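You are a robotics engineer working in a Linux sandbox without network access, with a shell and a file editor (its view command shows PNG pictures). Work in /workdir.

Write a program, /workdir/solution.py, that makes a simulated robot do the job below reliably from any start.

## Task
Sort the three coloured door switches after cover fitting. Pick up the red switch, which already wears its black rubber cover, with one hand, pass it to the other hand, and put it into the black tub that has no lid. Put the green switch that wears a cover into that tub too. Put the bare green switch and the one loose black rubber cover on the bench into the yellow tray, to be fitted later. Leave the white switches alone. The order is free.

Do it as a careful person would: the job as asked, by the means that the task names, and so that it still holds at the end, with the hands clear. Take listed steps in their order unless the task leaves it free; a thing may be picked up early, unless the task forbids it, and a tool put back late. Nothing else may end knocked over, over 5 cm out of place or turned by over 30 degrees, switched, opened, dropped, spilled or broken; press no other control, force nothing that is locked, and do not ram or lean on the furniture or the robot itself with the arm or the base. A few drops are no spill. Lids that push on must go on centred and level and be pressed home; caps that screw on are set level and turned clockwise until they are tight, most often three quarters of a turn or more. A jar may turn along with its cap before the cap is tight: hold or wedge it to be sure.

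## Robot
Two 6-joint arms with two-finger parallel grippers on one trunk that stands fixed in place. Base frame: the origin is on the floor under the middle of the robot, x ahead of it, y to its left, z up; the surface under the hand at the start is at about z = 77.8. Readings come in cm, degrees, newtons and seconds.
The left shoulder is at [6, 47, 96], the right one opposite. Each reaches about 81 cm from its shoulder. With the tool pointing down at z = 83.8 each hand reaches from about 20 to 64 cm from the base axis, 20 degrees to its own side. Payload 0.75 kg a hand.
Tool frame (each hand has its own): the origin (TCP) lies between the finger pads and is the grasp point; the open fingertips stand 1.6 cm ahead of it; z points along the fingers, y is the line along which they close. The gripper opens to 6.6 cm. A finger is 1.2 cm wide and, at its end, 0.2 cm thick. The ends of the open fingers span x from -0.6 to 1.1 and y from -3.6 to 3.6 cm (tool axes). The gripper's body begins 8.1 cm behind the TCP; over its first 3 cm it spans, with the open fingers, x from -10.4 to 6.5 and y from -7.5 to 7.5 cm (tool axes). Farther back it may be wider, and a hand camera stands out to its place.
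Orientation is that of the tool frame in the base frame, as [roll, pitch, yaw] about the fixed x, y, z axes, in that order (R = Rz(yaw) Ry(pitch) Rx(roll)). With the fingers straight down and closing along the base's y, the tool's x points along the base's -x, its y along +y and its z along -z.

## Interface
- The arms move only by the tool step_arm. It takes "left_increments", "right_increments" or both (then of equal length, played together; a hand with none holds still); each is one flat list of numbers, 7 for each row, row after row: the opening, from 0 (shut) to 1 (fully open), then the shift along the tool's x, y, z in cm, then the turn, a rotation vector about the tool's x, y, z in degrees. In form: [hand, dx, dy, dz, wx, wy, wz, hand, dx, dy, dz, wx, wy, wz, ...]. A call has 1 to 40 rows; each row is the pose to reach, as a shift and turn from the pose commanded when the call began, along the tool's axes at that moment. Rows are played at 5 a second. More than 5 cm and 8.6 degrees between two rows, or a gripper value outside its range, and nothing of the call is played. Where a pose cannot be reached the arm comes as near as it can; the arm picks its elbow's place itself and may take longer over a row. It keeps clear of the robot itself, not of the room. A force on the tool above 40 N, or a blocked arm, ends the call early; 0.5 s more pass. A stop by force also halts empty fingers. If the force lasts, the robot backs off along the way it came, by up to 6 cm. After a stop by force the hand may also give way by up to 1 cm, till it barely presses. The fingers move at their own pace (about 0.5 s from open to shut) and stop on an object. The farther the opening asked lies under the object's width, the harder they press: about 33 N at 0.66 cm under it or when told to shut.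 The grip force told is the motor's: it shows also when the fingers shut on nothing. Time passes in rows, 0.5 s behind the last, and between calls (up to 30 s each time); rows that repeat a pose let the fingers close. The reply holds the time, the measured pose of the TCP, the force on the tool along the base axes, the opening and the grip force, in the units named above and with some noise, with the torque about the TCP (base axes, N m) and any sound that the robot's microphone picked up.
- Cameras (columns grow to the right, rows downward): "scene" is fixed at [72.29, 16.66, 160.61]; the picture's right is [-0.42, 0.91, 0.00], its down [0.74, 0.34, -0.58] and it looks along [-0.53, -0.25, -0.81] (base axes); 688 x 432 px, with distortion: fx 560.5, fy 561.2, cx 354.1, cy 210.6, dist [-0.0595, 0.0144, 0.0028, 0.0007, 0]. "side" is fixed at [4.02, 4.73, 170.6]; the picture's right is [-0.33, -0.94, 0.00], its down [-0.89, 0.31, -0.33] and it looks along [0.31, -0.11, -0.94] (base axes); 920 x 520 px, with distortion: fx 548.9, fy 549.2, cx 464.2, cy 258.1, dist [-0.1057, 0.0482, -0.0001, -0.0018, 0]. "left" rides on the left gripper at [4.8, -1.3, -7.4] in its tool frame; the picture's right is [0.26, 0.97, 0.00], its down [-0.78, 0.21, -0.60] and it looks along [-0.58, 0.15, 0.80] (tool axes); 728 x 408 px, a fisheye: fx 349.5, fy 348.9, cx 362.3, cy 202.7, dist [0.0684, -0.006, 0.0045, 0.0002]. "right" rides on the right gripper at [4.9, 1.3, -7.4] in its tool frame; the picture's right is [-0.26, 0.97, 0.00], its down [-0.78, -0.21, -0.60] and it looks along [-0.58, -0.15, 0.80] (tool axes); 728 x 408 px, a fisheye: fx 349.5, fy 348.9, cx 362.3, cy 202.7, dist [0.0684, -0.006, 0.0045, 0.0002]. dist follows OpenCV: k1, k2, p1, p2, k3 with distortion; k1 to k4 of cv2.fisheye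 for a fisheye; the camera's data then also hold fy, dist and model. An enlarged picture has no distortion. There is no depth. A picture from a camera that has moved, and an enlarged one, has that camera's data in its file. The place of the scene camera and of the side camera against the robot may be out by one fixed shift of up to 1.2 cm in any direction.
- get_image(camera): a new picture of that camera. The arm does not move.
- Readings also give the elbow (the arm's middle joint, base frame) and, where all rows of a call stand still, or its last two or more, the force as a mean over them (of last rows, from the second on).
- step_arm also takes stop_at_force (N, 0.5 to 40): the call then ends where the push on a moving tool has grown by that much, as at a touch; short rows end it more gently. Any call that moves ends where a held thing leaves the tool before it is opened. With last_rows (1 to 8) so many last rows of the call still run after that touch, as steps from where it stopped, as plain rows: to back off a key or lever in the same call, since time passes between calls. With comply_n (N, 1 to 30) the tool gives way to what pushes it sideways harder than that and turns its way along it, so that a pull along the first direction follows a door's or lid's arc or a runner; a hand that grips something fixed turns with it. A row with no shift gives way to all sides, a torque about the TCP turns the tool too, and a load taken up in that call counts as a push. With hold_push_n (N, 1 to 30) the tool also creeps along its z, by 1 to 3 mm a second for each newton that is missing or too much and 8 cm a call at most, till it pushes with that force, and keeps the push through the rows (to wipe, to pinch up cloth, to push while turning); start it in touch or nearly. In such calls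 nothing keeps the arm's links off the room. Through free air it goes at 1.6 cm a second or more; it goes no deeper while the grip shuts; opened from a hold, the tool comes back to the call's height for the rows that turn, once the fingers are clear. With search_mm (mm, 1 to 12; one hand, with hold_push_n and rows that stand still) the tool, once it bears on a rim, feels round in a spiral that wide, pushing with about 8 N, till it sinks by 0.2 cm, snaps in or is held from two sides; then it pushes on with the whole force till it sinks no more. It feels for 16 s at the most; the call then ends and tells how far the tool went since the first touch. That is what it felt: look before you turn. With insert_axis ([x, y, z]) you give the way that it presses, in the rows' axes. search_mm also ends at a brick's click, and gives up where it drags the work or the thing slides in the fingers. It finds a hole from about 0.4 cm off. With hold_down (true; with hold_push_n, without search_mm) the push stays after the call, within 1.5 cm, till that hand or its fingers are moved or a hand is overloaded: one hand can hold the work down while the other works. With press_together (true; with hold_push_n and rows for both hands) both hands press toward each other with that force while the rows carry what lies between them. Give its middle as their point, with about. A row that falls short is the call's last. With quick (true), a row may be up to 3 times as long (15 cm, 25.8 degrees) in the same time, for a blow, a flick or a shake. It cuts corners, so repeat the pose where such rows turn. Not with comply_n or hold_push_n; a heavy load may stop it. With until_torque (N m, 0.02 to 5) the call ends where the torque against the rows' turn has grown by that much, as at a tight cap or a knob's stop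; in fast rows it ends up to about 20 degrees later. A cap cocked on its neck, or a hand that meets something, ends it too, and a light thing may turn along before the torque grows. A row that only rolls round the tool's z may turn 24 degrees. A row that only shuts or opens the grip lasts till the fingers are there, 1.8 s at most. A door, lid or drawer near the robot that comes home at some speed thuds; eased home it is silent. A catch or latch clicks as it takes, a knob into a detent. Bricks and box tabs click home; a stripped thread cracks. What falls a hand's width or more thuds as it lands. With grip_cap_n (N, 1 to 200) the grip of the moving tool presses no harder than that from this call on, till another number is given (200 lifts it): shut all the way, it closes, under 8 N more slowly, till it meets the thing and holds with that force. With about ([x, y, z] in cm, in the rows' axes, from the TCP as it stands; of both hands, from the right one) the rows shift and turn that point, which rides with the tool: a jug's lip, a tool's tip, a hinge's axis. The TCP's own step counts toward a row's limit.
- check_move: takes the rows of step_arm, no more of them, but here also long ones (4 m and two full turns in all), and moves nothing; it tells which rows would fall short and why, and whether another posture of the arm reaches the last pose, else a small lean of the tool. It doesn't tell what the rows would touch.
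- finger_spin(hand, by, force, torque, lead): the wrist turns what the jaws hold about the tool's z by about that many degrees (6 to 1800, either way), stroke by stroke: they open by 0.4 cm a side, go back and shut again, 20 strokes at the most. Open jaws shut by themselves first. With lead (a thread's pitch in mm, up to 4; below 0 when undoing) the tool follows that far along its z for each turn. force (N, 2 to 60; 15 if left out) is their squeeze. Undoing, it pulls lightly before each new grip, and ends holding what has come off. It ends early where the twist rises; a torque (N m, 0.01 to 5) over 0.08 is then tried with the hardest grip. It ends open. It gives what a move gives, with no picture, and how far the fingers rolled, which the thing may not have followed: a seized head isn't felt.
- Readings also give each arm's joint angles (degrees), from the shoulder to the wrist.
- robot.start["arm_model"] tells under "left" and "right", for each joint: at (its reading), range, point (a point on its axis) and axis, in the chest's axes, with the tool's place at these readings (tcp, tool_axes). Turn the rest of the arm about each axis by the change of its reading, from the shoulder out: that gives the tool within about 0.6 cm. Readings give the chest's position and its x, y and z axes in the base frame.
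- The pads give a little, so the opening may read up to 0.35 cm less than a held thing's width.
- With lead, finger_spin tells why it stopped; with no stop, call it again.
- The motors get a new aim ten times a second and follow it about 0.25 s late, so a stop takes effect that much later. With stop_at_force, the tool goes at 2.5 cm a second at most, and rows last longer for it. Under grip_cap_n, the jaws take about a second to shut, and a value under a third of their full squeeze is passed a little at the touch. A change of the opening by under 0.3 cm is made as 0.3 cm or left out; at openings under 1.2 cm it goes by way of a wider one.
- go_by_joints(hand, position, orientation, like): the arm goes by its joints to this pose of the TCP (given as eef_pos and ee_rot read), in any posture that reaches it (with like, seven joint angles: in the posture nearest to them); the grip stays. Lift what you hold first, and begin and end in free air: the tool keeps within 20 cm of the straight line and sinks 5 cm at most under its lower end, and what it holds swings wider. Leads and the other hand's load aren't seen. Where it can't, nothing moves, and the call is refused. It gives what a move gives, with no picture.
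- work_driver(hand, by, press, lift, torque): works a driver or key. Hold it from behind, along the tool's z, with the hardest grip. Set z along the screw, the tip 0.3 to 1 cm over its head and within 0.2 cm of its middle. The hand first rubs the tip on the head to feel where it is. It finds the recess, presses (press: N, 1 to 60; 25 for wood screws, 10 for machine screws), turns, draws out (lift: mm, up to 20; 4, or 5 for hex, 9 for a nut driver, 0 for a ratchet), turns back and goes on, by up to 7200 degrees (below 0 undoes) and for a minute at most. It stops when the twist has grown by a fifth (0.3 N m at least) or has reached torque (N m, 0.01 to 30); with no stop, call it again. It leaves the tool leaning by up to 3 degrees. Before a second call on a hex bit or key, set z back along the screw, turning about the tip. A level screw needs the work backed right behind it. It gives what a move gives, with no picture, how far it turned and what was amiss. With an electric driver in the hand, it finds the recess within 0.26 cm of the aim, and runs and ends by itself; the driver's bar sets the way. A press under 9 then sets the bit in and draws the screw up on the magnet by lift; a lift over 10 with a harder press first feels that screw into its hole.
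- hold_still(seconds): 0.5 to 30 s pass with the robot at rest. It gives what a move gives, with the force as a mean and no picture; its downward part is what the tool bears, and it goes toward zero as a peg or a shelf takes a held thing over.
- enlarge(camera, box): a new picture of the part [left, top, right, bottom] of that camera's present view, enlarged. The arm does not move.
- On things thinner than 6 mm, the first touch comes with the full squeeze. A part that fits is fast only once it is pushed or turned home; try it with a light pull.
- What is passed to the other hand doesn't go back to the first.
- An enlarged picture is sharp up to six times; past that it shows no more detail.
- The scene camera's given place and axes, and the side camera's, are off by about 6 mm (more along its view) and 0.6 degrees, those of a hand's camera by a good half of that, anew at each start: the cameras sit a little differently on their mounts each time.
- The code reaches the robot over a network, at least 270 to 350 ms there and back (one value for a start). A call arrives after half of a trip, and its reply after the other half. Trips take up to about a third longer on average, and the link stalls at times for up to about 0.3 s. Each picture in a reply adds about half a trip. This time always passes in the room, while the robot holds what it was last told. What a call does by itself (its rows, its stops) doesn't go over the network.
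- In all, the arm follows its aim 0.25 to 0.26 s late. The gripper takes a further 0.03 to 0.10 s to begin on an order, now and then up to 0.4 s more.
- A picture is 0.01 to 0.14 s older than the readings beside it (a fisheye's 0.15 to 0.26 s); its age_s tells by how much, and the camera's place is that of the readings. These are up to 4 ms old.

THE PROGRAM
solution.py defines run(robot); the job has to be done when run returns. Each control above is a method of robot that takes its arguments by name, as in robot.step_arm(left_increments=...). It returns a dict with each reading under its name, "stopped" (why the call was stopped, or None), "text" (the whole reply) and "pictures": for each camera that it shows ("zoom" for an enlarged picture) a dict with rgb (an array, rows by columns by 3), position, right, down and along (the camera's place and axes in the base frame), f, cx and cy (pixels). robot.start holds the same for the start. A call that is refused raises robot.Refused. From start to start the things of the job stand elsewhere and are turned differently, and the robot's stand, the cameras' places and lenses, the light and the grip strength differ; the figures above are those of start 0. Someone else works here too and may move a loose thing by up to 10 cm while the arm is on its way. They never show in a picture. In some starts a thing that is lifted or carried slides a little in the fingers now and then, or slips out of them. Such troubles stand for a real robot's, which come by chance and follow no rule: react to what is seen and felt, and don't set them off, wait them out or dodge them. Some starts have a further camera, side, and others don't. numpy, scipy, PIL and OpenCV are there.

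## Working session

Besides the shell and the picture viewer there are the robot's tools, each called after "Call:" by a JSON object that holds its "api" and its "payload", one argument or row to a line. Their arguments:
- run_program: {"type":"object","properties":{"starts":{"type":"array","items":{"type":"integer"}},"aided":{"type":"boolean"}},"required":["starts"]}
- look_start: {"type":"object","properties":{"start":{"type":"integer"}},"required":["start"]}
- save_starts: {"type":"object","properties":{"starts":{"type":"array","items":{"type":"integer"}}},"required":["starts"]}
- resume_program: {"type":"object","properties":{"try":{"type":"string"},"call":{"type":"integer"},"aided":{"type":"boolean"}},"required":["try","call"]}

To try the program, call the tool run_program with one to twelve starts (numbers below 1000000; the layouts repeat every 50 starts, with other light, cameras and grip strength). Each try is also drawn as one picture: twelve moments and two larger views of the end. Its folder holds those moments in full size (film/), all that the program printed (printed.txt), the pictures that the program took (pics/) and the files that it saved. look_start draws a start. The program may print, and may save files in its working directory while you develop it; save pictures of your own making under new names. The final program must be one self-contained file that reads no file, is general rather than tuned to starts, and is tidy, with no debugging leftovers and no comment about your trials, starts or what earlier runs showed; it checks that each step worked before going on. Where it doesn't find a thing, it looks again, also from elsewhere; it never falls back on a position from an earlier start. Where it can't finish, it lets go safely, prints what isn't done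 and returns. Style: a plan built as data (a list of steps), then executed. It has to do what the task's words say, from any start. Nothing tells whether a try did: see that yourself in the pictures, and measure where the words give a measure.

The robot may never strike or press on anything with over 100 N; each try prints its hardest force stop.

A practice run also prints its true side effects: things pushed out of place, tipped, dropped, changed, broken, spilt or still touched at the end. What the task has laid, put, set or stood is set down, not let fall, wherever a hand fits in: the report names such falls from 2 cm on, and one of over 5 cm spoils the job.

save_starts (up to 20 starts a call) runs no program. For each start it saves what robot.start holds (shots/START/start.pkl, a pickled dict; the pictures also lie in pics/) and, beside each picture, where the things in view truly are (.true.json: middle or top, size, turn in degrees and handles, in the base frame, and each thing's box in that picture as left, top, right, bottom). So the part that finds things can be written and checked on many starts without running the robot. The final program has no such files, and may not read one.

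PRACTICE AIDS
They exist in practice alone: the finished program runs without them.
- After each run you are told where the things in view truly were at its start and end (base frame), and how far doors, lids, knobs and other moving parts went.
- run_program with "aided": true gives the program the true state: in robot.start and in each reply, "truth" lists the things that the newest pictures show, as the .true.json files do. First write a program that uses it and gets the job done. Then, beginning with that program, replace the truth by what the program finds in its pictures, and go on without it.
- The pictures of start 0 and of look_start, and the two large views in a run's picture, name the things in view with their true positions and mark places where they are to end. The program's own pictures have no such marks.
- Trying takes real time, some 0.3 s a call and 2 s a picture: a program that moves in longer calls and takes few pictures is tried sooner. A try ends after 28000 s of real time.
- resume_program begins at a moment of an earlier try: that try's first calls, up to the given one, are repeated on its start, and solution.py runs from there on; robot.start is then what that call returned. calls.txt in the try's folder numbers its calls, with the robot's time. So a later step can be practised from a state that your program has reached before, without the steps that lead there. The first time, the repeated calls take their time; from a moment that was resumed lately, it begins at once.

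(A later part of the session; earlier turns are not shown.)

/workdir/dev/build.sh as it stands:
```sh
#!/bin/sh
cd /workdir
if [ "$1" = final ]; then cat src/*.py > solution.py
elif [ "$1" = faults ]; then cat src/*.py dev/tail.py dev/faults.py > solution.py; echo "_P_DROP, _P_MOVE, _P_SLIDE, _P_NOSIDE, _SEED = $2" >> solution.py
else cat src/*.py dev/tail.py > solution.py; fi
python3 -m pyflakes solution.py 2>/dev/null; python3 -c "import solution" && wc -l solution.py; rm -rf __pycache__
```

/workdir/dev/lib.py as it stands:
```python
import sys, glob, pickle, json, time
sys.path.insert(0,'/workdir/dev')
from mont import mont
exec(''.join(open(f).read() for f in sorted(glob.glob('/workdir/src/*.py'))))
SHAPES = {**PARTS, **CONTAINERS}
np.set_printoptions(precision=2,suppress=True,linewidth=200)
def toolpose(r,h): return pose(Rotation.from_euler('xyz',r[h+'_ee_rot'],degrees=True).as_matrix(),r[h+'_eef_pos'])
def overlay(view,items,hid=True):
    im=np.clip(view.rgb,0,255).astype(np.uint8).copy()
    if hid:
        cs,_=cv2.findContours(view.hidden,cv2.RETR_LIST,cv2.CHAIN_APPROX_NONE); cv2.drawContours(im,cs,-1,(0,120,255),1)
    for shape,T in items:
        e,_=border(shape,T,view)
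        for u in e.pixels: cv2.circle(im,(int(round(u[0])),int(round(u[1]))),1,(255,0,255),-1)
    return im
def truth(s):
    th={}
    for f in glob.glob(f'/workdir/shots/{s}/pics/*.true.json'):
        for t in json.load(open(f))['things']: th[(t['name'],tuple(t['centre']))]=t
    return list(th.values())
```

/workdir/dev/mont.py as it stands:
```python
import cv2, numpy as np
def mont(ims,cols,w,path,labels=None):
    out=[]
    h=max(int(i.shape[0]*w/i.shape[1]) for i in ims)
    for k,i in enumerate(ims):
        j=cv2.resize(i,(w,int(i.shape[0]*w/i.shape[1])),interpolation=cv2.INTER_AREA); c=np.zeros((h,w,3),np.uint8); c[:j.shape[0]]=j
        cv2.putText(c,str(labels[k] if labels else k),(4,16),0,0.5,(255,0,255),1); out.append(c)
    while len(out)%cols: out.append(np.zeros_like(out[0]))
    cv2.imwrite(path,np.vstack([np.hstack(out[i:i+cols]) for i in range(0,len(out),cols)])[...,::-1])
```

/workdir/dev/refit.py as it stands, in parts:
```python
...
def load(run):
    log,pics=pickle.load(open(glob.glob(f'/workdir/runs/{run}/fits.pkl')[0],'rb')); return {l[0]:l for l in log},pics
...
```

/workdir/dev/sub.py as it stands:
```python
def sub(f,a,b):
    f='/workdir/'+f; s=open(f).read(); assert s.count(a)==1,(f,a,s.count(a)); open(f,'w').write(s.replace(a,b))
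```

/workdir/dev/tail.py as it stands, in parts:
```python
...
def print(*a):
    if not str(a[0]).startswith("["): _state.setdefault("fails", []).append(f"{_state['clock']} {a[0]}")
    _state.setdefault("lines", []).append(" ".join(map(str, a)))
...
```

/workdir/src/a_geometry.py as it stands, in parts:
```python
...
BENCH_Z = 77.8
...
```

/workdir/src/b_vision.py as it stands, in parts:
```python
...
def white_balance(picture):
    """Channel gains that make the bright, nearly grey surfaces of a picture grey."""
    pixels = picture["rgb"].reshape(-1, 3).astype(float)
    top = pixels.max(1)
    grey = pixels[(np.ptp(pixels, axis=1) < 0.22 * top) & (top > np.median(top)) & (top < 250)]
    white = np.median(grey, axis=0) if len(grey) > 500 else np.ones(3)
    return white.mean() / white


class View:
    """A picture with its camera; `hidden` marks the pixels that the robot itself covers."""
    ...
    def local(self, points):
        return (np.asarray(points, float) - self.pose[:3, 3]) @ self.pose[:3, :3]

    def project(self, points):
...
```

View /workdir/view/a.png

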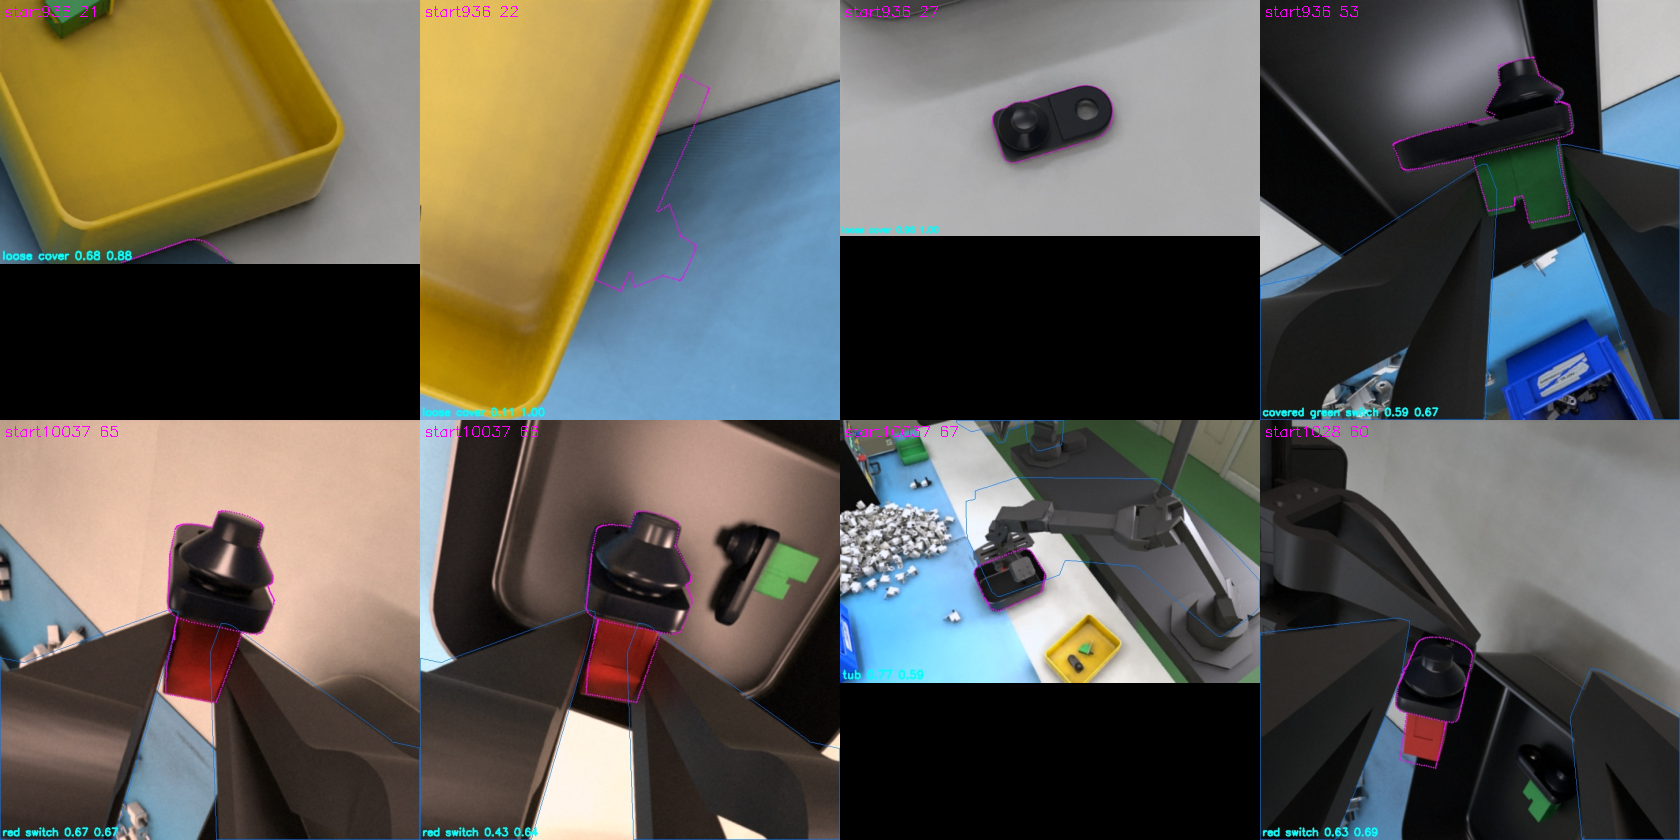

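```bash
cd /workdir && grep -h -A8 SOUND runs/015_start127/trace.txt runs/015_start330/trace.txt | cut -c1-260; cat > dev/t16.py <<'EOF'
from lib import *
ims=[];tags=[]
rows=[]
for run in sorted(glob.glob('/workdir/runs/0*')):
    if int(run.split('/')[-1][:3])<8: continue
    log,pics=pickle.load(open(run+'/fits.pkl','rb'))
    seen=set()
    for l in log:
        if l[1]=='measure_lying' and l[5] and l[5][1] not in seen and l[7]>0.6:
            seen.add(l[5][1]); rgb=cv2.imdecode(pics[l[5][0]]['png'],1).reshape(-1,3).astype(float)
            b=rgb[rgb.max(1)>np.median(rgb.max(1))]; raw=np.median(b,0); w=raw*l[5][2]
            rows.append((np.ptp(w)/w.max(),run.split('/')[-1],l[5][1],(raw/raw.mean()).round(2),l[5][2].round(2),(w/w.mean()).round(2)))
rows.sort(key=lambda r:-r[0]); print(len(rows))
for r in rows[:16]: print('%.2f'%r[0],*r[1:])
print('raw cast',np.percentile([np.ptp(r[3])/r[3].max() for r in rows],[50,90,99,100]))
EOF
python3 dev/t16.py
```

```text
[ 356.2]    SOUND : [3.31, -48.39, 126.38]
left joints allow a turn about the tool's z of: [110.0, -240.0]
chest position: [-0.0, 0.01, 96.0]
chest axes: [[1.0, 0.0, 0.0], [0.0, 1.0, 0.0], [0.0, 0.0, 1.0]]
heard: click
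[ 356.2]    left opening 2.7 -> 2.68 force 0.0 F [-9.5, 8.2, -4.6] [2.5, 1.2, -0.1]
[ 356.2] ===== inspect red switch tub
[ 369.0]    #70 rate tub sc 0.87 seen 1.00 at [50.19  0.21 81.13] moved [0. 0. 0.] rot [0. 0. 0.]
[ 369.0]    #71 refine tub sc 0.91 seen 1.00 at [50.17  0.18 81.3 ] moved [-0.02 -0.03  0.18] rot [0. 0. 1.]
--
[ 374.4]    SOUND w: [3.41, -48.41, 126.4]
left joints allow a turn about the tool's z of: [170.0, -180.0]
chest position: [-0.0, 0.0, 95.99]
chest axes: [[1.0, 0.0, 0.0], [0.0, 1.0, 0.0], [0.0, 0.0, 1.0]]
heard: click
[ 374.4]    left opening 2.7 -> 2.65 force 0.0 F [-4.1, 5.5, -1.1] [3.5, 2.2, -0.5]
[ 374.4] ===== inspect red switch tub
[ 383.0]    #69 rate tub sc 0.81 seen 0.88 at [46.12 -3.05 81.03] moved [0. 0. 0.] rot [0. 0. 0.]
[ 383.0]    #70 refine tub sc 0.74 seen 0.87 at [46.14 -3.06 81.1 ] moved [ 0.02 -0.01  0.07] rot [ 0.  0. -1.]
179
0.80 015_start4431 scene [1.56 1.17 0.27] [0.92 1.02 1.06] [1.47 1.23 0.3 ]
0.65 015_start55532 side [1.37 1.19 0.43] [0.95 0.98 1.07] [1.33 1.19 0.47]
0.64 010_start25 side [1.37 1.19 0.43] [0.96 0.96 1.1 ] [1.35 1.17 0.49]
0.61 008_start11 side [1.34 1.17 0.49] [0.98 0.96 1.06] [1.33 1.15 0.52]
0.58 013_start30 side [1.29 1.17 0.54] [1.02 0.96 1.01] [1.32 1.13 0.55]
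0.27 015_start10037 left [1.13 1.01 0.86] [1.04 0.97 0.99] [1.17 0.97 0.86]
0.03 010_start25 scene [1.02 1.03 0.95] [0.97 0.96 1.07] [0.99 0.99 1.02]
0.02 009_start6 right [0.99 1.03 0.97] [1.   0.96 1.04] [0.99 1.   1.01]
0.02 014_start36 right [1.04 1.03 0.94] [0.96 0.97 1.08] [0.99 1.   1.01]
0.02 013_start32 scene [1.13 1.01 0.86] [0.9  0.99 1.14] [1.01 1.   0.99]
0.02 015_start330 right [1.03 1.03 0.94] [0.96 0.97 1.08] [0.99 1.   1.01]
0.02 015_start88835 left [1.06 1.02 0.93] [0.96 0.98 1.07] [1.01 1.   0.99]
0.02 008_start10 left [1.1  1.01 0.89] [0.92 0.99 1.11] [1.01 1.   0.99]
0.02 010_start25 right [1.07 1.02 0.91] [0.93 0.97 1.12] [0.99 0.99 1.01]
0.02 015_start633 right [0.99 1.02 0.99] [1.   0.97 1.03] [0.99 0.99 1.01]
0.02 012_start28 right [1.03 1.02 0.95] [0.97 0.98 1.06] [0.99 0.99 1.01]
raw cast [0.1  0.15 0.69 0.83]
```

```bash
cd /workdir && for f in runs/01[0-5]*/trace.txt; do grep -h -A1 '^heard' $f | tr '\n' ' ' | cut -c1-400 | sed "s|^|$f |"; echo; done | grep heard | cut -c1-330; ls runs/015_start127/film runs/015_start127/pics | tail -22
```

```text
runs/010_start19/trace.txt heard: click [ 378.7]    left opening 2.7 -> 2.69 force 0.1 F [-4.2, 3.1, -4.0] [2.9, 1.9, -1.4] 
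runs/010_start22/trace.txt heard: click [ 337.3]    left opening 2.7 -> 2.68 force 0.1 F [-4.8, 6.0, -5.4] [2.9, 2.4, -1.3] 
runs/010_start24/trace.txt heard: click [ 335.8]    left opening 2.7 -> 2.67 force 0.0 F [-2.5, 3.4, -6.6] [2.4, 3.2, -1.4] 
runs/010_start25/trace.txt heard: click [ 334.2]    left opening 2.7 -> 2.69 force 0.0 F [8.9, -6.5, -3.2] [4.2, 2.5, -0.2] 
runs/010_start26/trace.txt heard: click [ 353.8]    left opening 2.7 -> 2.67 force 0.0 F [5.6, -9.2, -7.6] [3.6, 2.3, -0.3] 
runs/012_start28/trace.txt heard: click [ 574.5]    left opening 2.7 -> 2.68 force 0.1 F [9.9, -16.5, -5.4] [4.1, 2.8, -0.8] 
runs/012_start29/trace.txt heard: click [ 509.7]    left opening 2.7 -> 2.69 force 0.0 F [0.9, -0.8, -5.3] [5.0, 2.7, -1.8] 
runs/013_start27/trace.txt heard: thud stops so far: 1, the hardest at 54 N 
runs/013_start31/trace.txt heard: thud FAULT drop bare green switch from left at [40.13 26.76 88.82] width 0.0 -- heard: thud FAULT drop covered green switch from right at [42.91 -1.23 87.74] width 0.0 
runs/013_start32/trace.txt heard: click [ 402.2]    right ease [42.19  6.45 81.88] err [0.03 0.07 0.54] rot 0.4 touch True F [-10.5, -12.3, 5.6] 
runs/013_start35/trace.txt heard: thud FAULT drop red switch from right at [ 31.86 -11.85  89.53] width 0.0 
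runs/014_start27/trace.txt heard: thud FAULT drop bare green switch from left at [39.59 24.67 88.89] width 0.0 
runs/014_start30/trace.txt heard: thud FAULT drop loose cover from left at [31.15  8.5  88.59] width 0.0 -- heard: thud FAULT drop red switch from left at [33.31  1.9  91.64] width 0.0 -- heard: click, click [ 529.1]    left ease [47.04 -4.15 81.42] err [-0.05 -0.27  0.57] rot 0.7 touch True F [-19.3, 18.8, 2.8] 
runs/014_start36/trace.txt heard: thud FAULT drop covered green switch from right at [43.01 -4.34 88.88] width 0.0 -- heard: click [ 502.3]    left opening 2.7 -> 2.67 force 0.1 F [1.6, -3.4, -5.2] [3.2, 1.3, -0.5] 
runs/015_start127/trace.txt heard: click [ 356.2]    left opening 2.7 -> 2.68 force 0.0 F [-9.5, 8.2, -4.6] [2.5, 1.2, -0.1] 
runs/015_start330/trace.txt heard: click [ 374.4]    left opening 2.7 -> 2.65 force 0.0 F [-4.1, 5.5, -1.1] [3.5, 2.2, -0.5] 
runs/015_start4431/trace.txt heard: click [ 340.7]    left opening 2.7 -> 2.69 force 0.0 F [6.5, -5.9, -4.4] [3.1, 1.6, -0.4] 
runs/015_start936/trace.txt heard: click [ 380.9]    left opening 2.7 -> 2.67 force 0.2 F [9.9, -9.7, -6.7] [4.3, 1.8, 0.0] 
195_scene.json
195_scene.png
196_left.json
196_left.png
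210_scene.json
210_scene.png
211_scene.json
211_scene.png
212_scene.json
212_scene.png
213_scene.json
213_scene.png
214_scene.json
214_scene.png
215_scene.json
215_scene.png
216_zoom.json
216_zoom.png
217_scene.json
217_scene.png
218_scene.json
218_scene.png
```

```bash
cd /workdir && ls runs/015_start127/film; for r in 127 330 4431 936; do echo == $r; sed -n '/put red switch/,/inspect red/p' runs/015_start$r/trace.txt | grep -v '^left j\|^chest' | cut -c1-170; done; python3 - <<'EOF'
import sys,cv2,glob,json,numpy as np
sys.path.insert(0,'dev')
from mont import mont
ims=[];tags=[]
for r,p in (('127',(50.4,3,80)),('330',(44.6,-2.2,80)),('4431',(49.4,5,80)),('936',(47.4,1.4,80))):
    f=sorted(glob.glob(f'runs/015_start{r}/pics/*_scene.png'))[-1]; c=json.load(open(f[:-4]+'.json')); im=cv2.imread(f)[...,::-1]
    d=np.array(p)-c['position']; u=c['cx']+c['f']*(d@c['right'])/(d@c['along']); v=c['cy']+c['f']*(d@c['down'])/(d@c['along'])
    ims.append(cv2.resize(cv2.getRectSubPix(np.ascontiguousarray(im),(100,100),(u,v)),None,fx=4,fy=4,interpolation=cv2.INTER_CUBIC)); tags.append(r)
mont(ims,4,400,'view/a.png',tags)
EOF
```

```text
00_0s.png
01_29s.png
02_79s.png
03_93s.png
04_135s.png
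05_164s.png
06_246s.png
07_280s.png
08_341s.png
09_370s.png
10_373s.png
11_376s.png
== 127
[ 327.8] ===== put red switch tub
[ 339.6]    #67 measure_again red switch sc 0.79 seen 0.34 at [50.56  2.49 89.28] moved [-0.12  0.15  0.06] rot [-1.  2. -3.]
[ 339.6]    #68 rate tub sc 0.90 seen 0.76 at [50.19  0.21 81.13] moved [0. 0. 0.] rot [0. 0. 0.]
[ 339.6]    #69 refine tub sc 1.00 seen 0.47 at [50.71  0.08 81.61] moved [ 0.01 -0.62  0.33] rot [-2. -2.  2.]
[ 339.6]    set_down [50.74  1.15 83.81] z [-0.   -0.56 -0.83] q [ 37.79  54.13  52.09  32.2   55.92 -66.41] gap 2.2
[ 348.0]    left ease [50.52  0.98 84.27] err [-0.22 -0.17 -0.14] rot 0.2 touch False F [8.3, -4.7, 3.4]
[ 349.8]    left ease [51.07  1.15 84.1 ] err [ 0.33 -0.    0.29] rot 0.5 touch False F [-19.5, 14.1, 1.9]
[ 353.0]    left ease [50.73  1.03 83.61] err [-0.01 -0.12  0.4 ] rot 0.5 touch True F [-11.0, 7.7, 4.4]
[ 354.5]    left ease [50.73  1.01 84.23] err [ 0.   -0.02  0.32] rot 0.6 touch False F [-4.9, 3.6, 0.0]
[ 356.2]    SOUND : [3.31, -48.39, 126.38]
heard: click
[ 356.2]    left opening 2.7 -> 2.68 force 0.0 F [-9.5, 8.2, -4.6] [2.5, 1.2, -0.1]
[ 356.2] ===== inspect red switch tub
== 330
[ 342.6] ===== put red switch tub
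[ 354.0]    #65 measure_again red switch sc 0.68 seen 0.46 at [47.73 -2.27 89.16] moved [ 0.02  0.02 -0.07] rot [ 0.  1. -0.]
[ 354.0]    #66 rate tub sc 0.58 seen 0.76 at [46.1  -3.23 81.02] moved [0. 0. 0.] rot [0. 0. 0.]
[ 354.0]    #67 measure_container tub sc 0.71 seen 0.68 at [46.12 -3.05 81.03] x [ 1.    0.01 -0.  ] y [-0.01  1.    0.  ]
[ 354.0]    #68 refine tub sc 0.97 seen 0.40 at [45.71 -2.99 80.57] moved [-0.    0.8  -0.34] rot [ 1. -0. -1.]
[ 354.0]    set_down [47.39 -1.86 82.92] z [ 0.4  -0.4  -0.83] q [50.74 46.39 69.02 -6.26 30.92 -4.91] gap 1.2
[ 366.2]    left ease [47.16 -1.95 83.53] err [-0.23 -0.09  0.01] rot 0.6 touch False F [-12.9, 16.7, 2.9]
[ 367.9]    left ease [47.61 -1.79 82.97] err [0.22 0.07 0.05] rot 1.2 touch False F [3.7, -4.1, 5.2]
[ 370.9]    left ease [47.5  -2.03 82.92] err [ 0.11 -0.17  0.6 ] rot 0.8 touch True F [-5.1, 7.9, 3.6]
[ 372.4]    left ease [47.34 -2.03 82.96] err [-0.16  0.   -0.26] rot 0.6 touch False F [2.0, -0.4, -6.0]
[ 374.4]    SOUND w: [3.41, -48.41, 126.4]
heard: click
[ 374.4]    left opening 2.7 -> 2.65 force 0.0 F [-4.1, 5.5, -1.1] [3.5, 2.2, -0.5]
[ 374.4] ===== inspect red switch tub
== 4431
[ 314.1] ===== put red switch tub
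[ 325.7]    #67 measure_again red switch sc 0.86 seen 0.43 at [49.1   2.32 89.29] moved [ 0.05  0.02 -0.02] rot [-2.  1.  0.]
[ 325.7]    #68 rate tub sc 0.86 seen 0.75 at [44.3   0.89 80.96] moved [0. 0. 0.] rot [0. 0. 0.]
[ 325.7]    #69 refine tub sc 0.89 seen 0.32 at [46.11  1.22 80.82] moved [ 0.71  0.71 -0.13] rot [ 1. -0. -2.]
[ 325.7]    set_down [49.19  1.69 82.69] z [ 0.29 -0.29 -0.91] q [ 46.6   48.39  62.13  -0.96  45.52 -42.92] gap 2.0
[ 333.7]    left ease [49.1   1.74 83.21] err [-0.09  0.05 -0.08] rot 0.2 touch False F [-3.6, 2.1, 4.4]
[ 336.5]    left ease [49.41  1.51 83.05] err [ 0.22 -0.18  0.36] rot 0.5 touch True F [-2.8, 1.8, 1.0]
[ 339.1]    left ease [49.27  1.65 83.11] err [-0.14  0.14 -0.24] rot 0.7 touch True F [4.2, -5.8, 0.4]
[ 340.7]    SOUND w: [3.3, -48.4, 126.41]
heard: click
[ 340.7]    left opening 2.7 -> 2.69 force 0.0 F [6.5, -5.9, -4.4] [3.1, 1.6, -0.4]
[ 340.7] ===== inspect red switch tub
== 936
[ 351.2] ===== put red switch tub
[ 363.9]    #73 measure_again red switch sc 0.91 seen 0.45 at [47.17  0.48 89.33] moved [ 0.04 -0.05  0.01] rot [-2. -1.  1.]
[ 363.9]    #74 rate tub sc 0.93 seen 0.66 at [45.04  0.25 80.97] moved [0. 0. 0.] rot [0. 0. 0.]
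[ 363.9]    #75 refine tub sc 0.98 seen 0.45 at [45.93  0.54 81.13] moved [ 0.56 -0.18  0.26] rot [-1. -2. -0.]
[ 363.9]    set_down [47.76  0.21 83.25] z [-0.   -0.56 -0.83] q [ 40.44  50.26  60.86  33.46  50.44 -67.08] gap 2.3
[ 372.8]    left ease [47.92  0.32 83.84] err [ 0.16  0.11 -0.01] rot 0.3 touch False F [1.7, -1.5, 4.9]
[ 374.5]    left ease [47.66  0.14 83.29] err [-0.1  -0.07  0.04] rot 0.3 touch False F [3.7, -2.5, 6.7]
[ 377.6]    left ease [47.85  0.02 83.29] err [ 0.09 -0.19  0.64] rot 0.5 touch True F [-14.4, 11.5, 2.0]
[ 379.1]    left ease [47.81  0.24 83.35] err [-0.04  0.22 -0.24] rot 0.9 touch False F [15.9, -13.0, -7.5]
[ 380.9]    SOUND : [3.21, -48.5, 126.38]
heard: click
[ 380.9]    left opening 2.7 -> 2.67 force 0.2 F [9.9, -9.7, -6.7] [4.3, 1.8, 0.0]
[ 380.9] ===== inspect red switch tub
```

View /workdir/view/a.png

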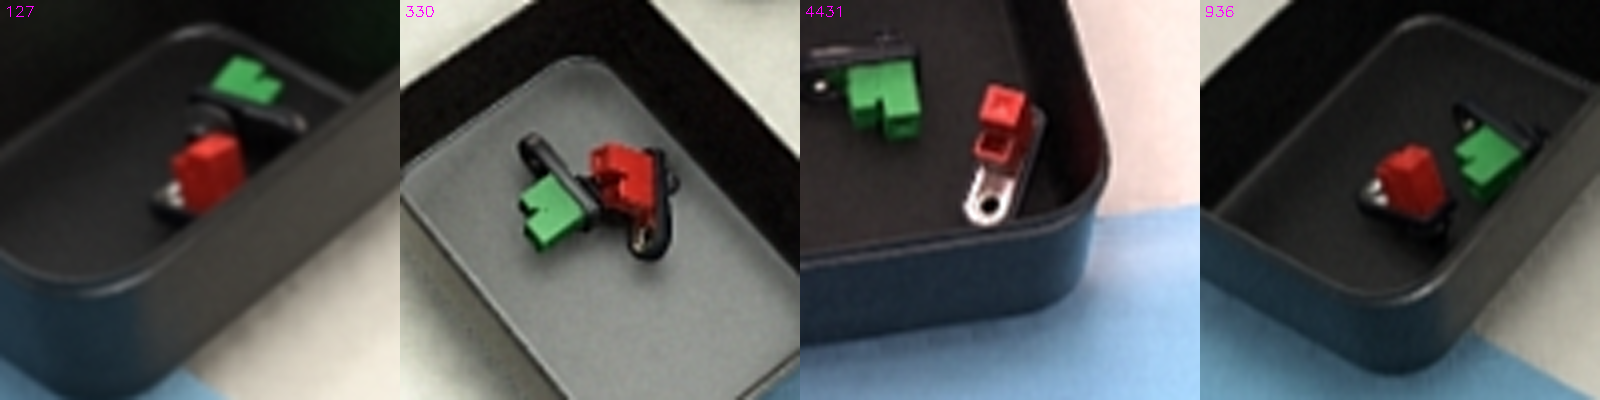

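Call:
{"api": "save_starts", "payload": {
  "starts": [10037,1101,1202,1303,1404,1505,1606,1707,1808,1909,2010,2111,2212,2313,2414,2515,2616,2717,2818,2919]
}}

```text
shots/10037: start.pkl, pics/000_scene.true.json, pics/000_right.true.json, pics/000_left.true.json, pics/000_side.true.json
shots/1101: start.pkl, pics/000_scene.true.json, pics/000_right.true.json, pics/000_left.true.json, pics/000_side.true.json
shots/1202: start.pkl, pics/000_scene.true.json, pics/000_right.true.json, pics/000_left.true.json, pics/000_side.true.json
shots/1303: start.pkl, pics/000_scene.true.json, pics/000_right.true.json, pics/000_left.true.json, pics/000_side.true.json
shots/1404: start.pkl, pics/000_scene.true.json, pics/000_right.true.json, pics/000_left.true.json, pics/000_side.true.json
shots/1505: start.pkl, pics/000_scene.true.json, pics/000_right.true.json, pics/000_left.true.json, pics/000_side.true.json
shots/1606: start.pkl, pics/000_scene.true.json, pics/000_right.true.json, pics/000_left.true.json, pics/000_side.true.json
shots/1707: start.pkl, pics/000_scene.true.json, pics/000_right.true.json, pics/000_left.true.json, pics/000_side.true.json
shots/1808: start.pkl, pics/000_scene.true.json, pics/000_right.true.json, pics/000_left.true.json, pics/000_side.true.json
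shots/1909: start.pkl, pics/000_scene.true.json, pics/000_right.true.json, pics/000_left.true.json, pics/000_side.true.json
shots/2010: start.pkl, pics/000_scene.true.json, pics/000_right.true.json, pics/000_left.true.json, pics/000_side.true.json
shots/2111: start.pkl, pics/000_scene.true.json, pics/000_right.true.json, pics/000_left.true.json, pics/000_side.true.json
shots/2212: start.pkl, pics/000_scene.true.json, pics/000_right.true.json, pics/000_left.true.json, pics/000_side.true.json
shots/2313: start.pkl, pics/000_scene.true.json, pics/000_right.true.json, pics/000_left.true.json, pics/000_side.true.json
shots/2414: start.pkl, pics/000_scene.true.json, pics/000_right.true.json, pics/000_left.true.json, pics/000_side.true.json
shots/2515: start.pkl, pics/000_scene.true.json, pics/000_right.true.json, pics/000_left.true.json, pics/000_side.true.json
shots/2616: start.pkl, pics/000_scene.true.json, pics/000_right.true.json, pics/000_left.true.json, pics/000_side.true.json
shots/2717: start.pkl, pics/000_scene.true.json, pics/000_right.true.json, pics/000_left.true.json, pics/000_side.true.json
shots/2818: start.pkl, pics/000_scene.true.json, pics/000_right.true.json, pics/000_left.true.json, pics/000_side.true.json
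shots/2919: start.pkl, pics/000_scene.true.json, pics/000_right.true.json, pics/000_left.true.json, pics/000_side.true.json
```

Call:
{"api": "save_starts", "payload": {
  "starts": [3020,3121,3222,3323,3424,3525,3626,3727,3828,3929,4030,4131,4232,4333,4434,4535,4636,4737,4838,4939]
}}

```text
shots/3020: start.pkl, pics/000_scene.true.json, pics/000_right.true.json, pics/000_left.true.json, pics/000_side.true.json
shots/3121: start.pkl, pics/000_scene.true.json, pics/000_right.true.json, pics/000_left.true.json, pics/000_side.true.json
shots/3222: start.pkl, pics/000_scene.true.json, pics/000_right.true.json, pics/000_left.true.json, pics/000_side.true.json
shots/3323: start.pkl, pics/000_scene.true.json, pics/000_right.true.json, pics/000_left.true.json, pics/000_side.true.json
shots/3424: start.pkl, pics/000_scene.true.json, pics/000_right.true.json, pics/000_left.true.json, pics/000_side.true.json
shots/3525: start.pkl, pics/000_scene.true.json, pics/000_right.true.json, pics/000_left.true.json, pics/000_side.true.json
shots/3626: start.pkl, pics/000_scene.true.json, pics/000_right.true.json, pics/000_left.true.json, pics/000_side.true.json
shots/3727: start.pkl, pics/000_scene.true.json, pics/000_right.true.json, pics/000_left.true.json, pics/000_side.true.json
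shots/3828: start.pkl, pics/000_scene.true.json, pics/000_right.true.json, pics/000_left.true.json, pics/000_side.true.json
shots/3929: start.pkl, pics/000_scene.true.json, pics/000_right.true.json, pics/000_left.true.json, pics/000_side.true.json
shots/4030: start.pkl, pics/000_scene.true.json, pics/000_right.true.json, pics/000_left.true.json, pics/000_side.true.json
shots/4131: start.pkl, pics/000_scene.true.json, pics/000_right.true.json, pics/000_left.true.json, pics/000_side.true.json
shots/4232: start.pkl, pics/000_scene.true.json, pics/000_right.true.json, pics/000_left.true.json, pics/000_side.true.json
shots/4333: start.pkl, pics/000_scene.true.json, pics/000_right.true.json, pics/000_left.true.json, pics/000_side.true.json
shots/4434: start.pkl, pics/000_scene.true.json, pics/000_right.true.json, pics/000_left.true.json, pics/000_side.true.json
shots/4535: start.pkl, pics/000_scene.true.json, pics/000_right.true.json, pics/000_left.true.json, pics/000_side.true.json
shots/4636: start.pkl, pics/000_scene.true.json, pics/000_right.true.json, pics/000_left.true.json, pics/000_side.true.json
shots/4737: start.pkl, pics/000_scene.true.json, pics/000_right.true.json, pics/000_left.true.json, pics/000_side.true.json
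shots/4838: start.pkl, pics/000_scene.true.json, pics/000_right.true.json, pics/000_left.true.json, pics/000_side.true.json
shots/4939: start.pkl, pics/000_scene.true.json, pics/000_right.true.json, pics/000_left.true.json, pics/000_side.true.json
```

```bash
cd /workdir && cat > dev/t17.py <<'EOF'
from lib import *
def wb2(picture):
    pixels = picture["rgb"].reshape(-1, 3).astype(float)
    pixels = pixels[pixels.max(1) < 250]
    weakest = pixels.min(1)
    white = np.median(pixels[weakest >= np.percentile(weakest, 92)], axis=0)
    return white.mean() / white
rows=[]
for d in sorted(glob.glob('/workdir/shots/*')):
    st=pickle.load(open(d+'/start.pkl','rb')); s=d.split('/')[-1]
    th=truth(s); tub=[t for t in th if 'tub' in t['name']][0]['centre']
    pts=np.array([(tub[0]+dx,tub[1]+dy,BENCH_Z) for dx in np.arange(-17,1,1.) for dy in np.arange(-25,25,1.)])
    for n,p in st['pictures'].items():
        v=View(p,np.ones(3)); px=v.project(pts); ok=(px>3).all(1)&(px<np.array(v.rgb.shape[1::-1])-3).all(1)&(v.local(pts)[:,2]>1)
        c=p['rgb'][px[ok,1].astype(int),px[ok,0].astype(int)].astype(float)
        if len(c)<40: continue
        c=c[c.min(1)>0.8*np.percentile(c.min(1),92)]; ref=np.median(c,0)
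        e=[np.ptp(ref*g)/(ref*g).max() for g in (white_balance(p),wb2(p))]
        rows.append((s,n,ref,*e,(p['rgb'].max(2)>=250).mean()))
for k in (3,4):
    print('estimator',k-2,np.percentile([r[k] for r in rows],[50,90,99,100]),len(rows))
    for r in sorted(rows,key=lambda r:-r[k])[:8]: print('  ',r[0],r[1],r[2],'%.2f %.2f clip %.2f'%r[3:])
print('cast',np.percentile([np.ptp(r[2])/r[2].max() for r in rows],[50,90,99,100]),'level',np.percentile([r[2].max() for r in rows],[0,1,10,50,90,99,100]))
EOF
python3 dev/t17.py
```

```text
estimator 1 [0.01 0.01 0.12 0.21] 400
   10037 left [255.  246.  211.5] 0.21 0.07 clip 0.22
   38 side [230. 207. 176.] 0.19 0.01 clip 0.03
   1707 right [217. 192. 165.] 0.16 0.01 clip 0.00
   2616 scene [246. 254. 243.] 0.14 0.08 clip 0.34
   4434 right [255. 242. 205.] 0.12 0.05 clip 0.38
   102 left [244. 219. 193.] 0.04 0.04 clip 0.17
   4838 scene [253. 246. 222.] 0.03 0.22 clip 0.30
   14 left [200. 195. 187.] 0.02 0.01 clip 0.00
estimator 2 [0.01 0.02 0.05 0.22] 400
   4838 scene [253. 246. 222.] 0.03 0.22 clip 0.30
   3525 left [255. 255. 255.] 0.00 0.13 clip 0.50
   2616 scene [246. 254. 243.] 0.14 0.08 clip 0.34
   10037 left [255.  246.  211.5] 0.21 0.07 clip 0.22
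   4434 right [255. 242. 205.] 0.12 0.05 clip 0.38
   102 left [244. 219. 193.] 0.04 0.04 clip 0.17
   2505 right [204. 205. 185.] 0.01 0.03 clip 0.00
   500015 side [205. 198. 181.] 0.01 0.03 clip 0.00
cast [0.1  0.15 0.21 0.24] level [147.   155.99 173.   195.25 229.1  254.   255.  ]
```

```bash
cd /workdir && cat > dev/t18.py <<'EOF'
from lib import *
def wb2(picture,pc=85):
    pixels = picture["rgb"].reshape(-1, 3).astype(float)
    weakest = pixels.min(1)
    white = np.median(pixels[weakest >= np.percentile(weakest, pc)], axis=0)
    return white.mean() / white
ims=[];tags=[]
for s,n in [('10037','left'),('38','side'),('1707','right'),('2616','scene'),('4434','right'),('4838','scene'),('3525','left'),('102','left')]:
    p=pickle.load(open(f'/workdir/shots/{s}/start.pkl','rb'))['pictures'][n]
    for g in (white_balance(p),wb2(p)):
        ims.append(np.clip(p['rgb']*g,0,255).astype(np.uint8)); tags.append(f'{s} {n} {g.round(2)}')
mont(ims,4,420,'/workdir/view/a.png',tags)
EOF
python3 dev/t18.py; sed -i 's/    pixels = pixels\[pixels.max(1) < 250\]//; s/weakest, 92))\], axis/weakest, 85))], axis/; s/percentile(weakest, 92)/percentile(weakest, 85)/' dev/t17.py; python3 dev/t17.py | tail -10
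```

```text
estimator 2 [0.01 0.01 0.03 0.07] 400
   4838 scene [253. 246. 222.] 0.03 0.07 clip 0.30
   4434 right [255. 242. 205.] 0.12 0.06 clip 0.38
   102 right [252.  251.  231.5] 0.01 0.05 clip 0.27
   2616 scene [246. 254. 243.] 0.14 0.04 clip 0.34
   4535 side [195. 181. 162.] 0.01 0.03 clip 0.00
   24 right [254. 252. 228.] 0.01 0.03 clip 0.28
   32 side [234. 239. 222.] 0.01 0.03 clip 0.19
   4535 left [197. 182. 160.] 0.01 0.03 clip 0.00
cast [0.1  0.15 0.21 0.24] level [147.   155.99 173.   195.25 229.1  254.   255.  ]
```

View /workdir/view/a.png

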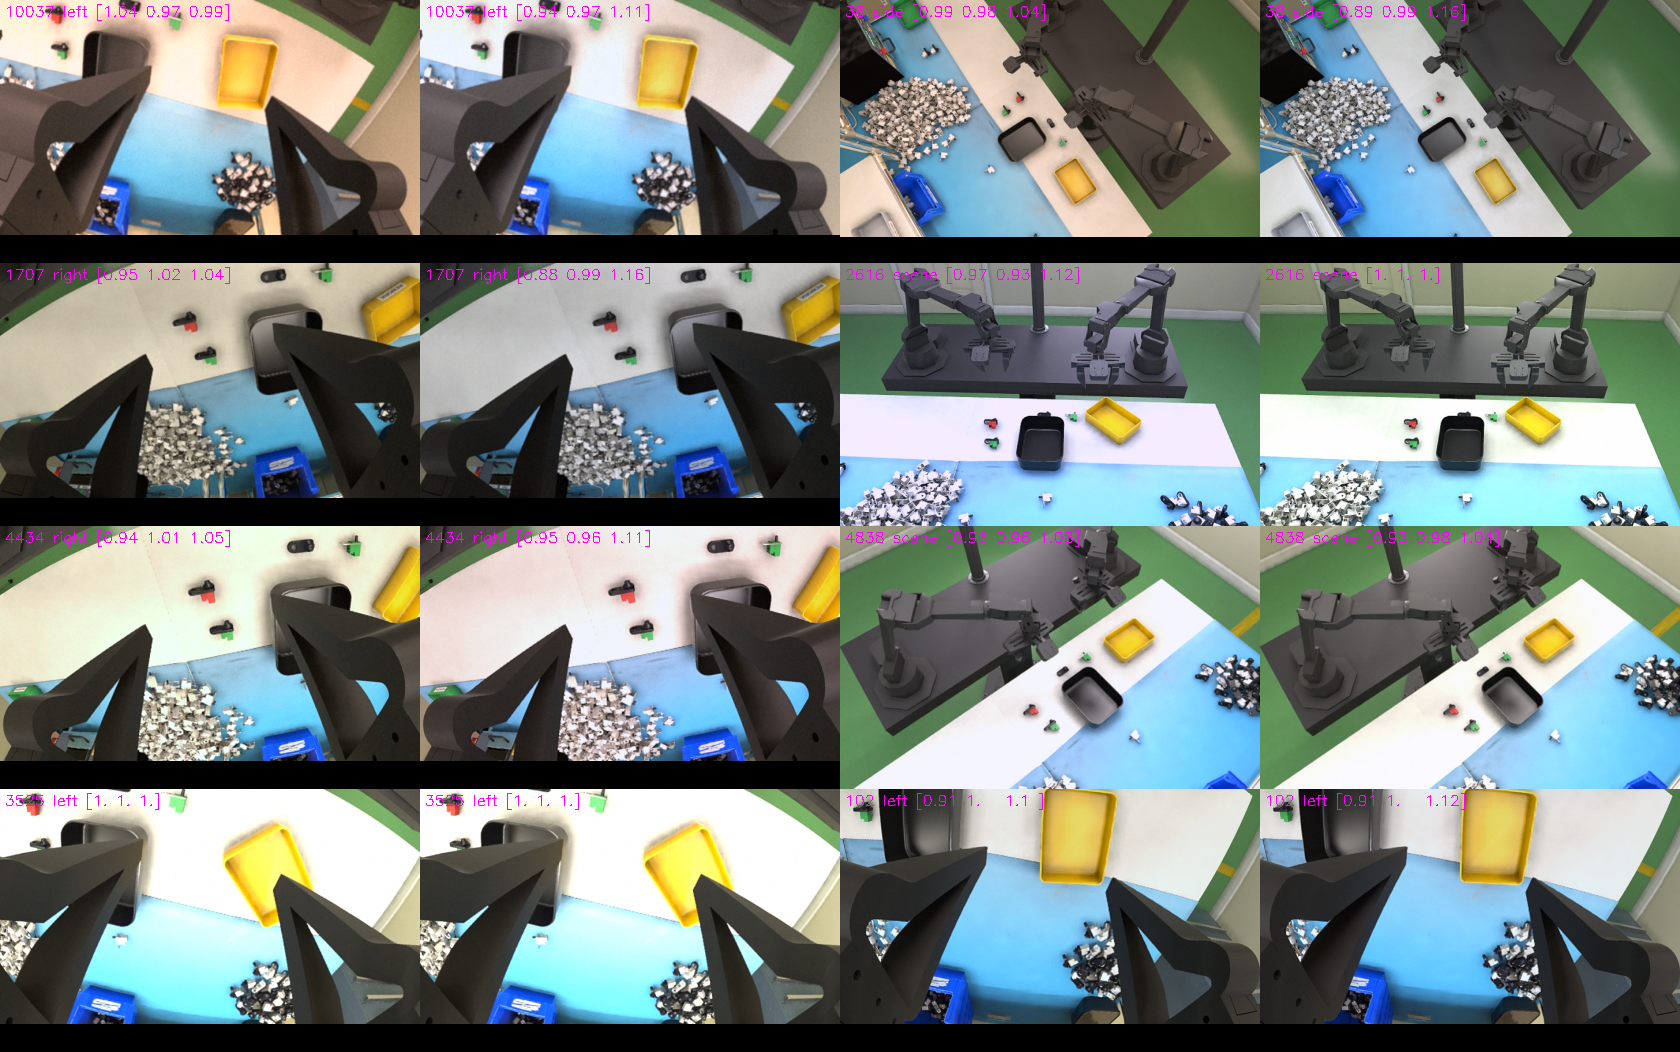

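```bash
cd /workdir && python3 - <<'EOF'
import sys; sys.path.insert(0,'dev')
from sub import sub
sub('src/b_vision.py','''    """Channel gains that make the bright, nearly grey surfaces of a picture grey."""
    pixels = picture["rgb"].reshape(-1, 3).astype(float)
    top = pixels.max(1)
    grey = pixels[(np.ptp(pixels, axis=1) < 0.22 * top) & (top > np.median(top)) & (top < 250)]
    white = np.median(grey, axis=0) if len(grey) > 500 else np.ones(3)
    return white.mean() / white
''','''    """Channel gains that make the palest surfaces of a picture grey."""
    pixels = picture["rgb"].reshape(-1, 3).astype(float)
    weakest = pixels.min(1)
    white = np.median(pixels[weakest >= np.percentile(weakest, 85)], axis=0)
    return white.mean() / white
''')
EOF
sh dev/build.sh; cat > dev/t19.py <<'EOF'
from lib import *
rows=[]
for d in sorted(glob.glob('/workdir/shots/*')):
    st=pickle.load(open(d+'/start.pkl','rb')); s=d.split('/')[-1]
    for n,p in st['pictures'].items():
        g=p['rgb'].astype(np.float32).mean(2); lap=cv2.Laplacian(g,cv2.CV_32F)
        v=View(p,white_balance(p))
        rows.append((s,n,v.level,np.median(np.abs(lap))/v.level*100,np.percentile(np.abs(cv2.Sobel(g,cv2.CV_32F,1,0)),99.5)/v.level,np.percentile(g,15)/v.level,(p['rgb'].max(2)>=250).mean()))
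for k,name,sg in ((2,'dark',1),(3,'noisy',-1),(4,'blur',1),(5,'washed',-1),(6,'clip',-1)):
    print(name,[(r[0],r[1],round(float(r[k]),2)) for r in sorted(rows,key=lambda r:sg*r[k]) if r[1] in('left','right')][:5], 'median',np.median([r[k] for r in rows]).round(2))
    print('   ',[(r[0],r[1],round(float(r[k]),2)) for r in sorted(rows,key=lambda r:sg*r[k]) if r[1] not in('left','right')][:5])
EOF
python3 dev/t19.py
```

```text
1602 solution.py
dark [('4131', 'right', 154.5), ('7', 'right', 157.15), ('20', 'left', 160.94), ('4232', 'right', 163.01), ('1909', 'right', 166.49)] median 204.61
    [('2010', 'scene', 160.97), ('2', 'side', 161.94), ('16', 'scene', 164.61), ('1303', 'side', 164.84), ('2010', 'side', 165.82)]
noisy [('203', 'right', 3.06), ('26', 'right', 2.93), ('33308', 'right', 2.9), ('19', 'right', 2.86), ('4232', 'right', 2.66)] median 1.34
    [('2', 'scene', 3.21), ('14', 'side', 2.77), ('2212', 'scene', 2.75), ('37', 'scene', 2.67), ('14', 'scene', 2.66)]
blur [('1909', 'left', 1.1), ('777717', 'left', 1.11), ('14', 'left', 1.12), ('35', 'right', 1.13), ('2616', 'left', 1.13)] median 1.55
    [('1808', 'scene', 0.99), ('26', 'scene', 1.01), ('4737', 'scene', 1.05), ('37', 'scene', 1.07), ('1303', 'scene', 1.12)]
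washed [('3727', 'right', 0.23), ('3727', 'left', 0.23), ('3', 'right', 0.22), ('34', 'right', 0.21), ('34', 'left', 0.21)] median 0.18
    [('1404', 'side', 0.33), ('18', 'side', 0.32), ('9', 'side', 0.32), ('123411', 'side', 0.31), ('3929', 'side', 0.31)]
clip [('3525', 'left', 0.5), ('4434', 'right', 0.38), ('3828', 'left', 0.3), ('1505', 'left', 0.3), ('24', 'right', 0.28)] median 0.0
    [('2616', 'scene', 0.34), ('4838', 'scene', 0.3), ('32', 'side', 0.19), ('2212', 'side', 0.18), ('10037', 'scene', 0.17)]
```

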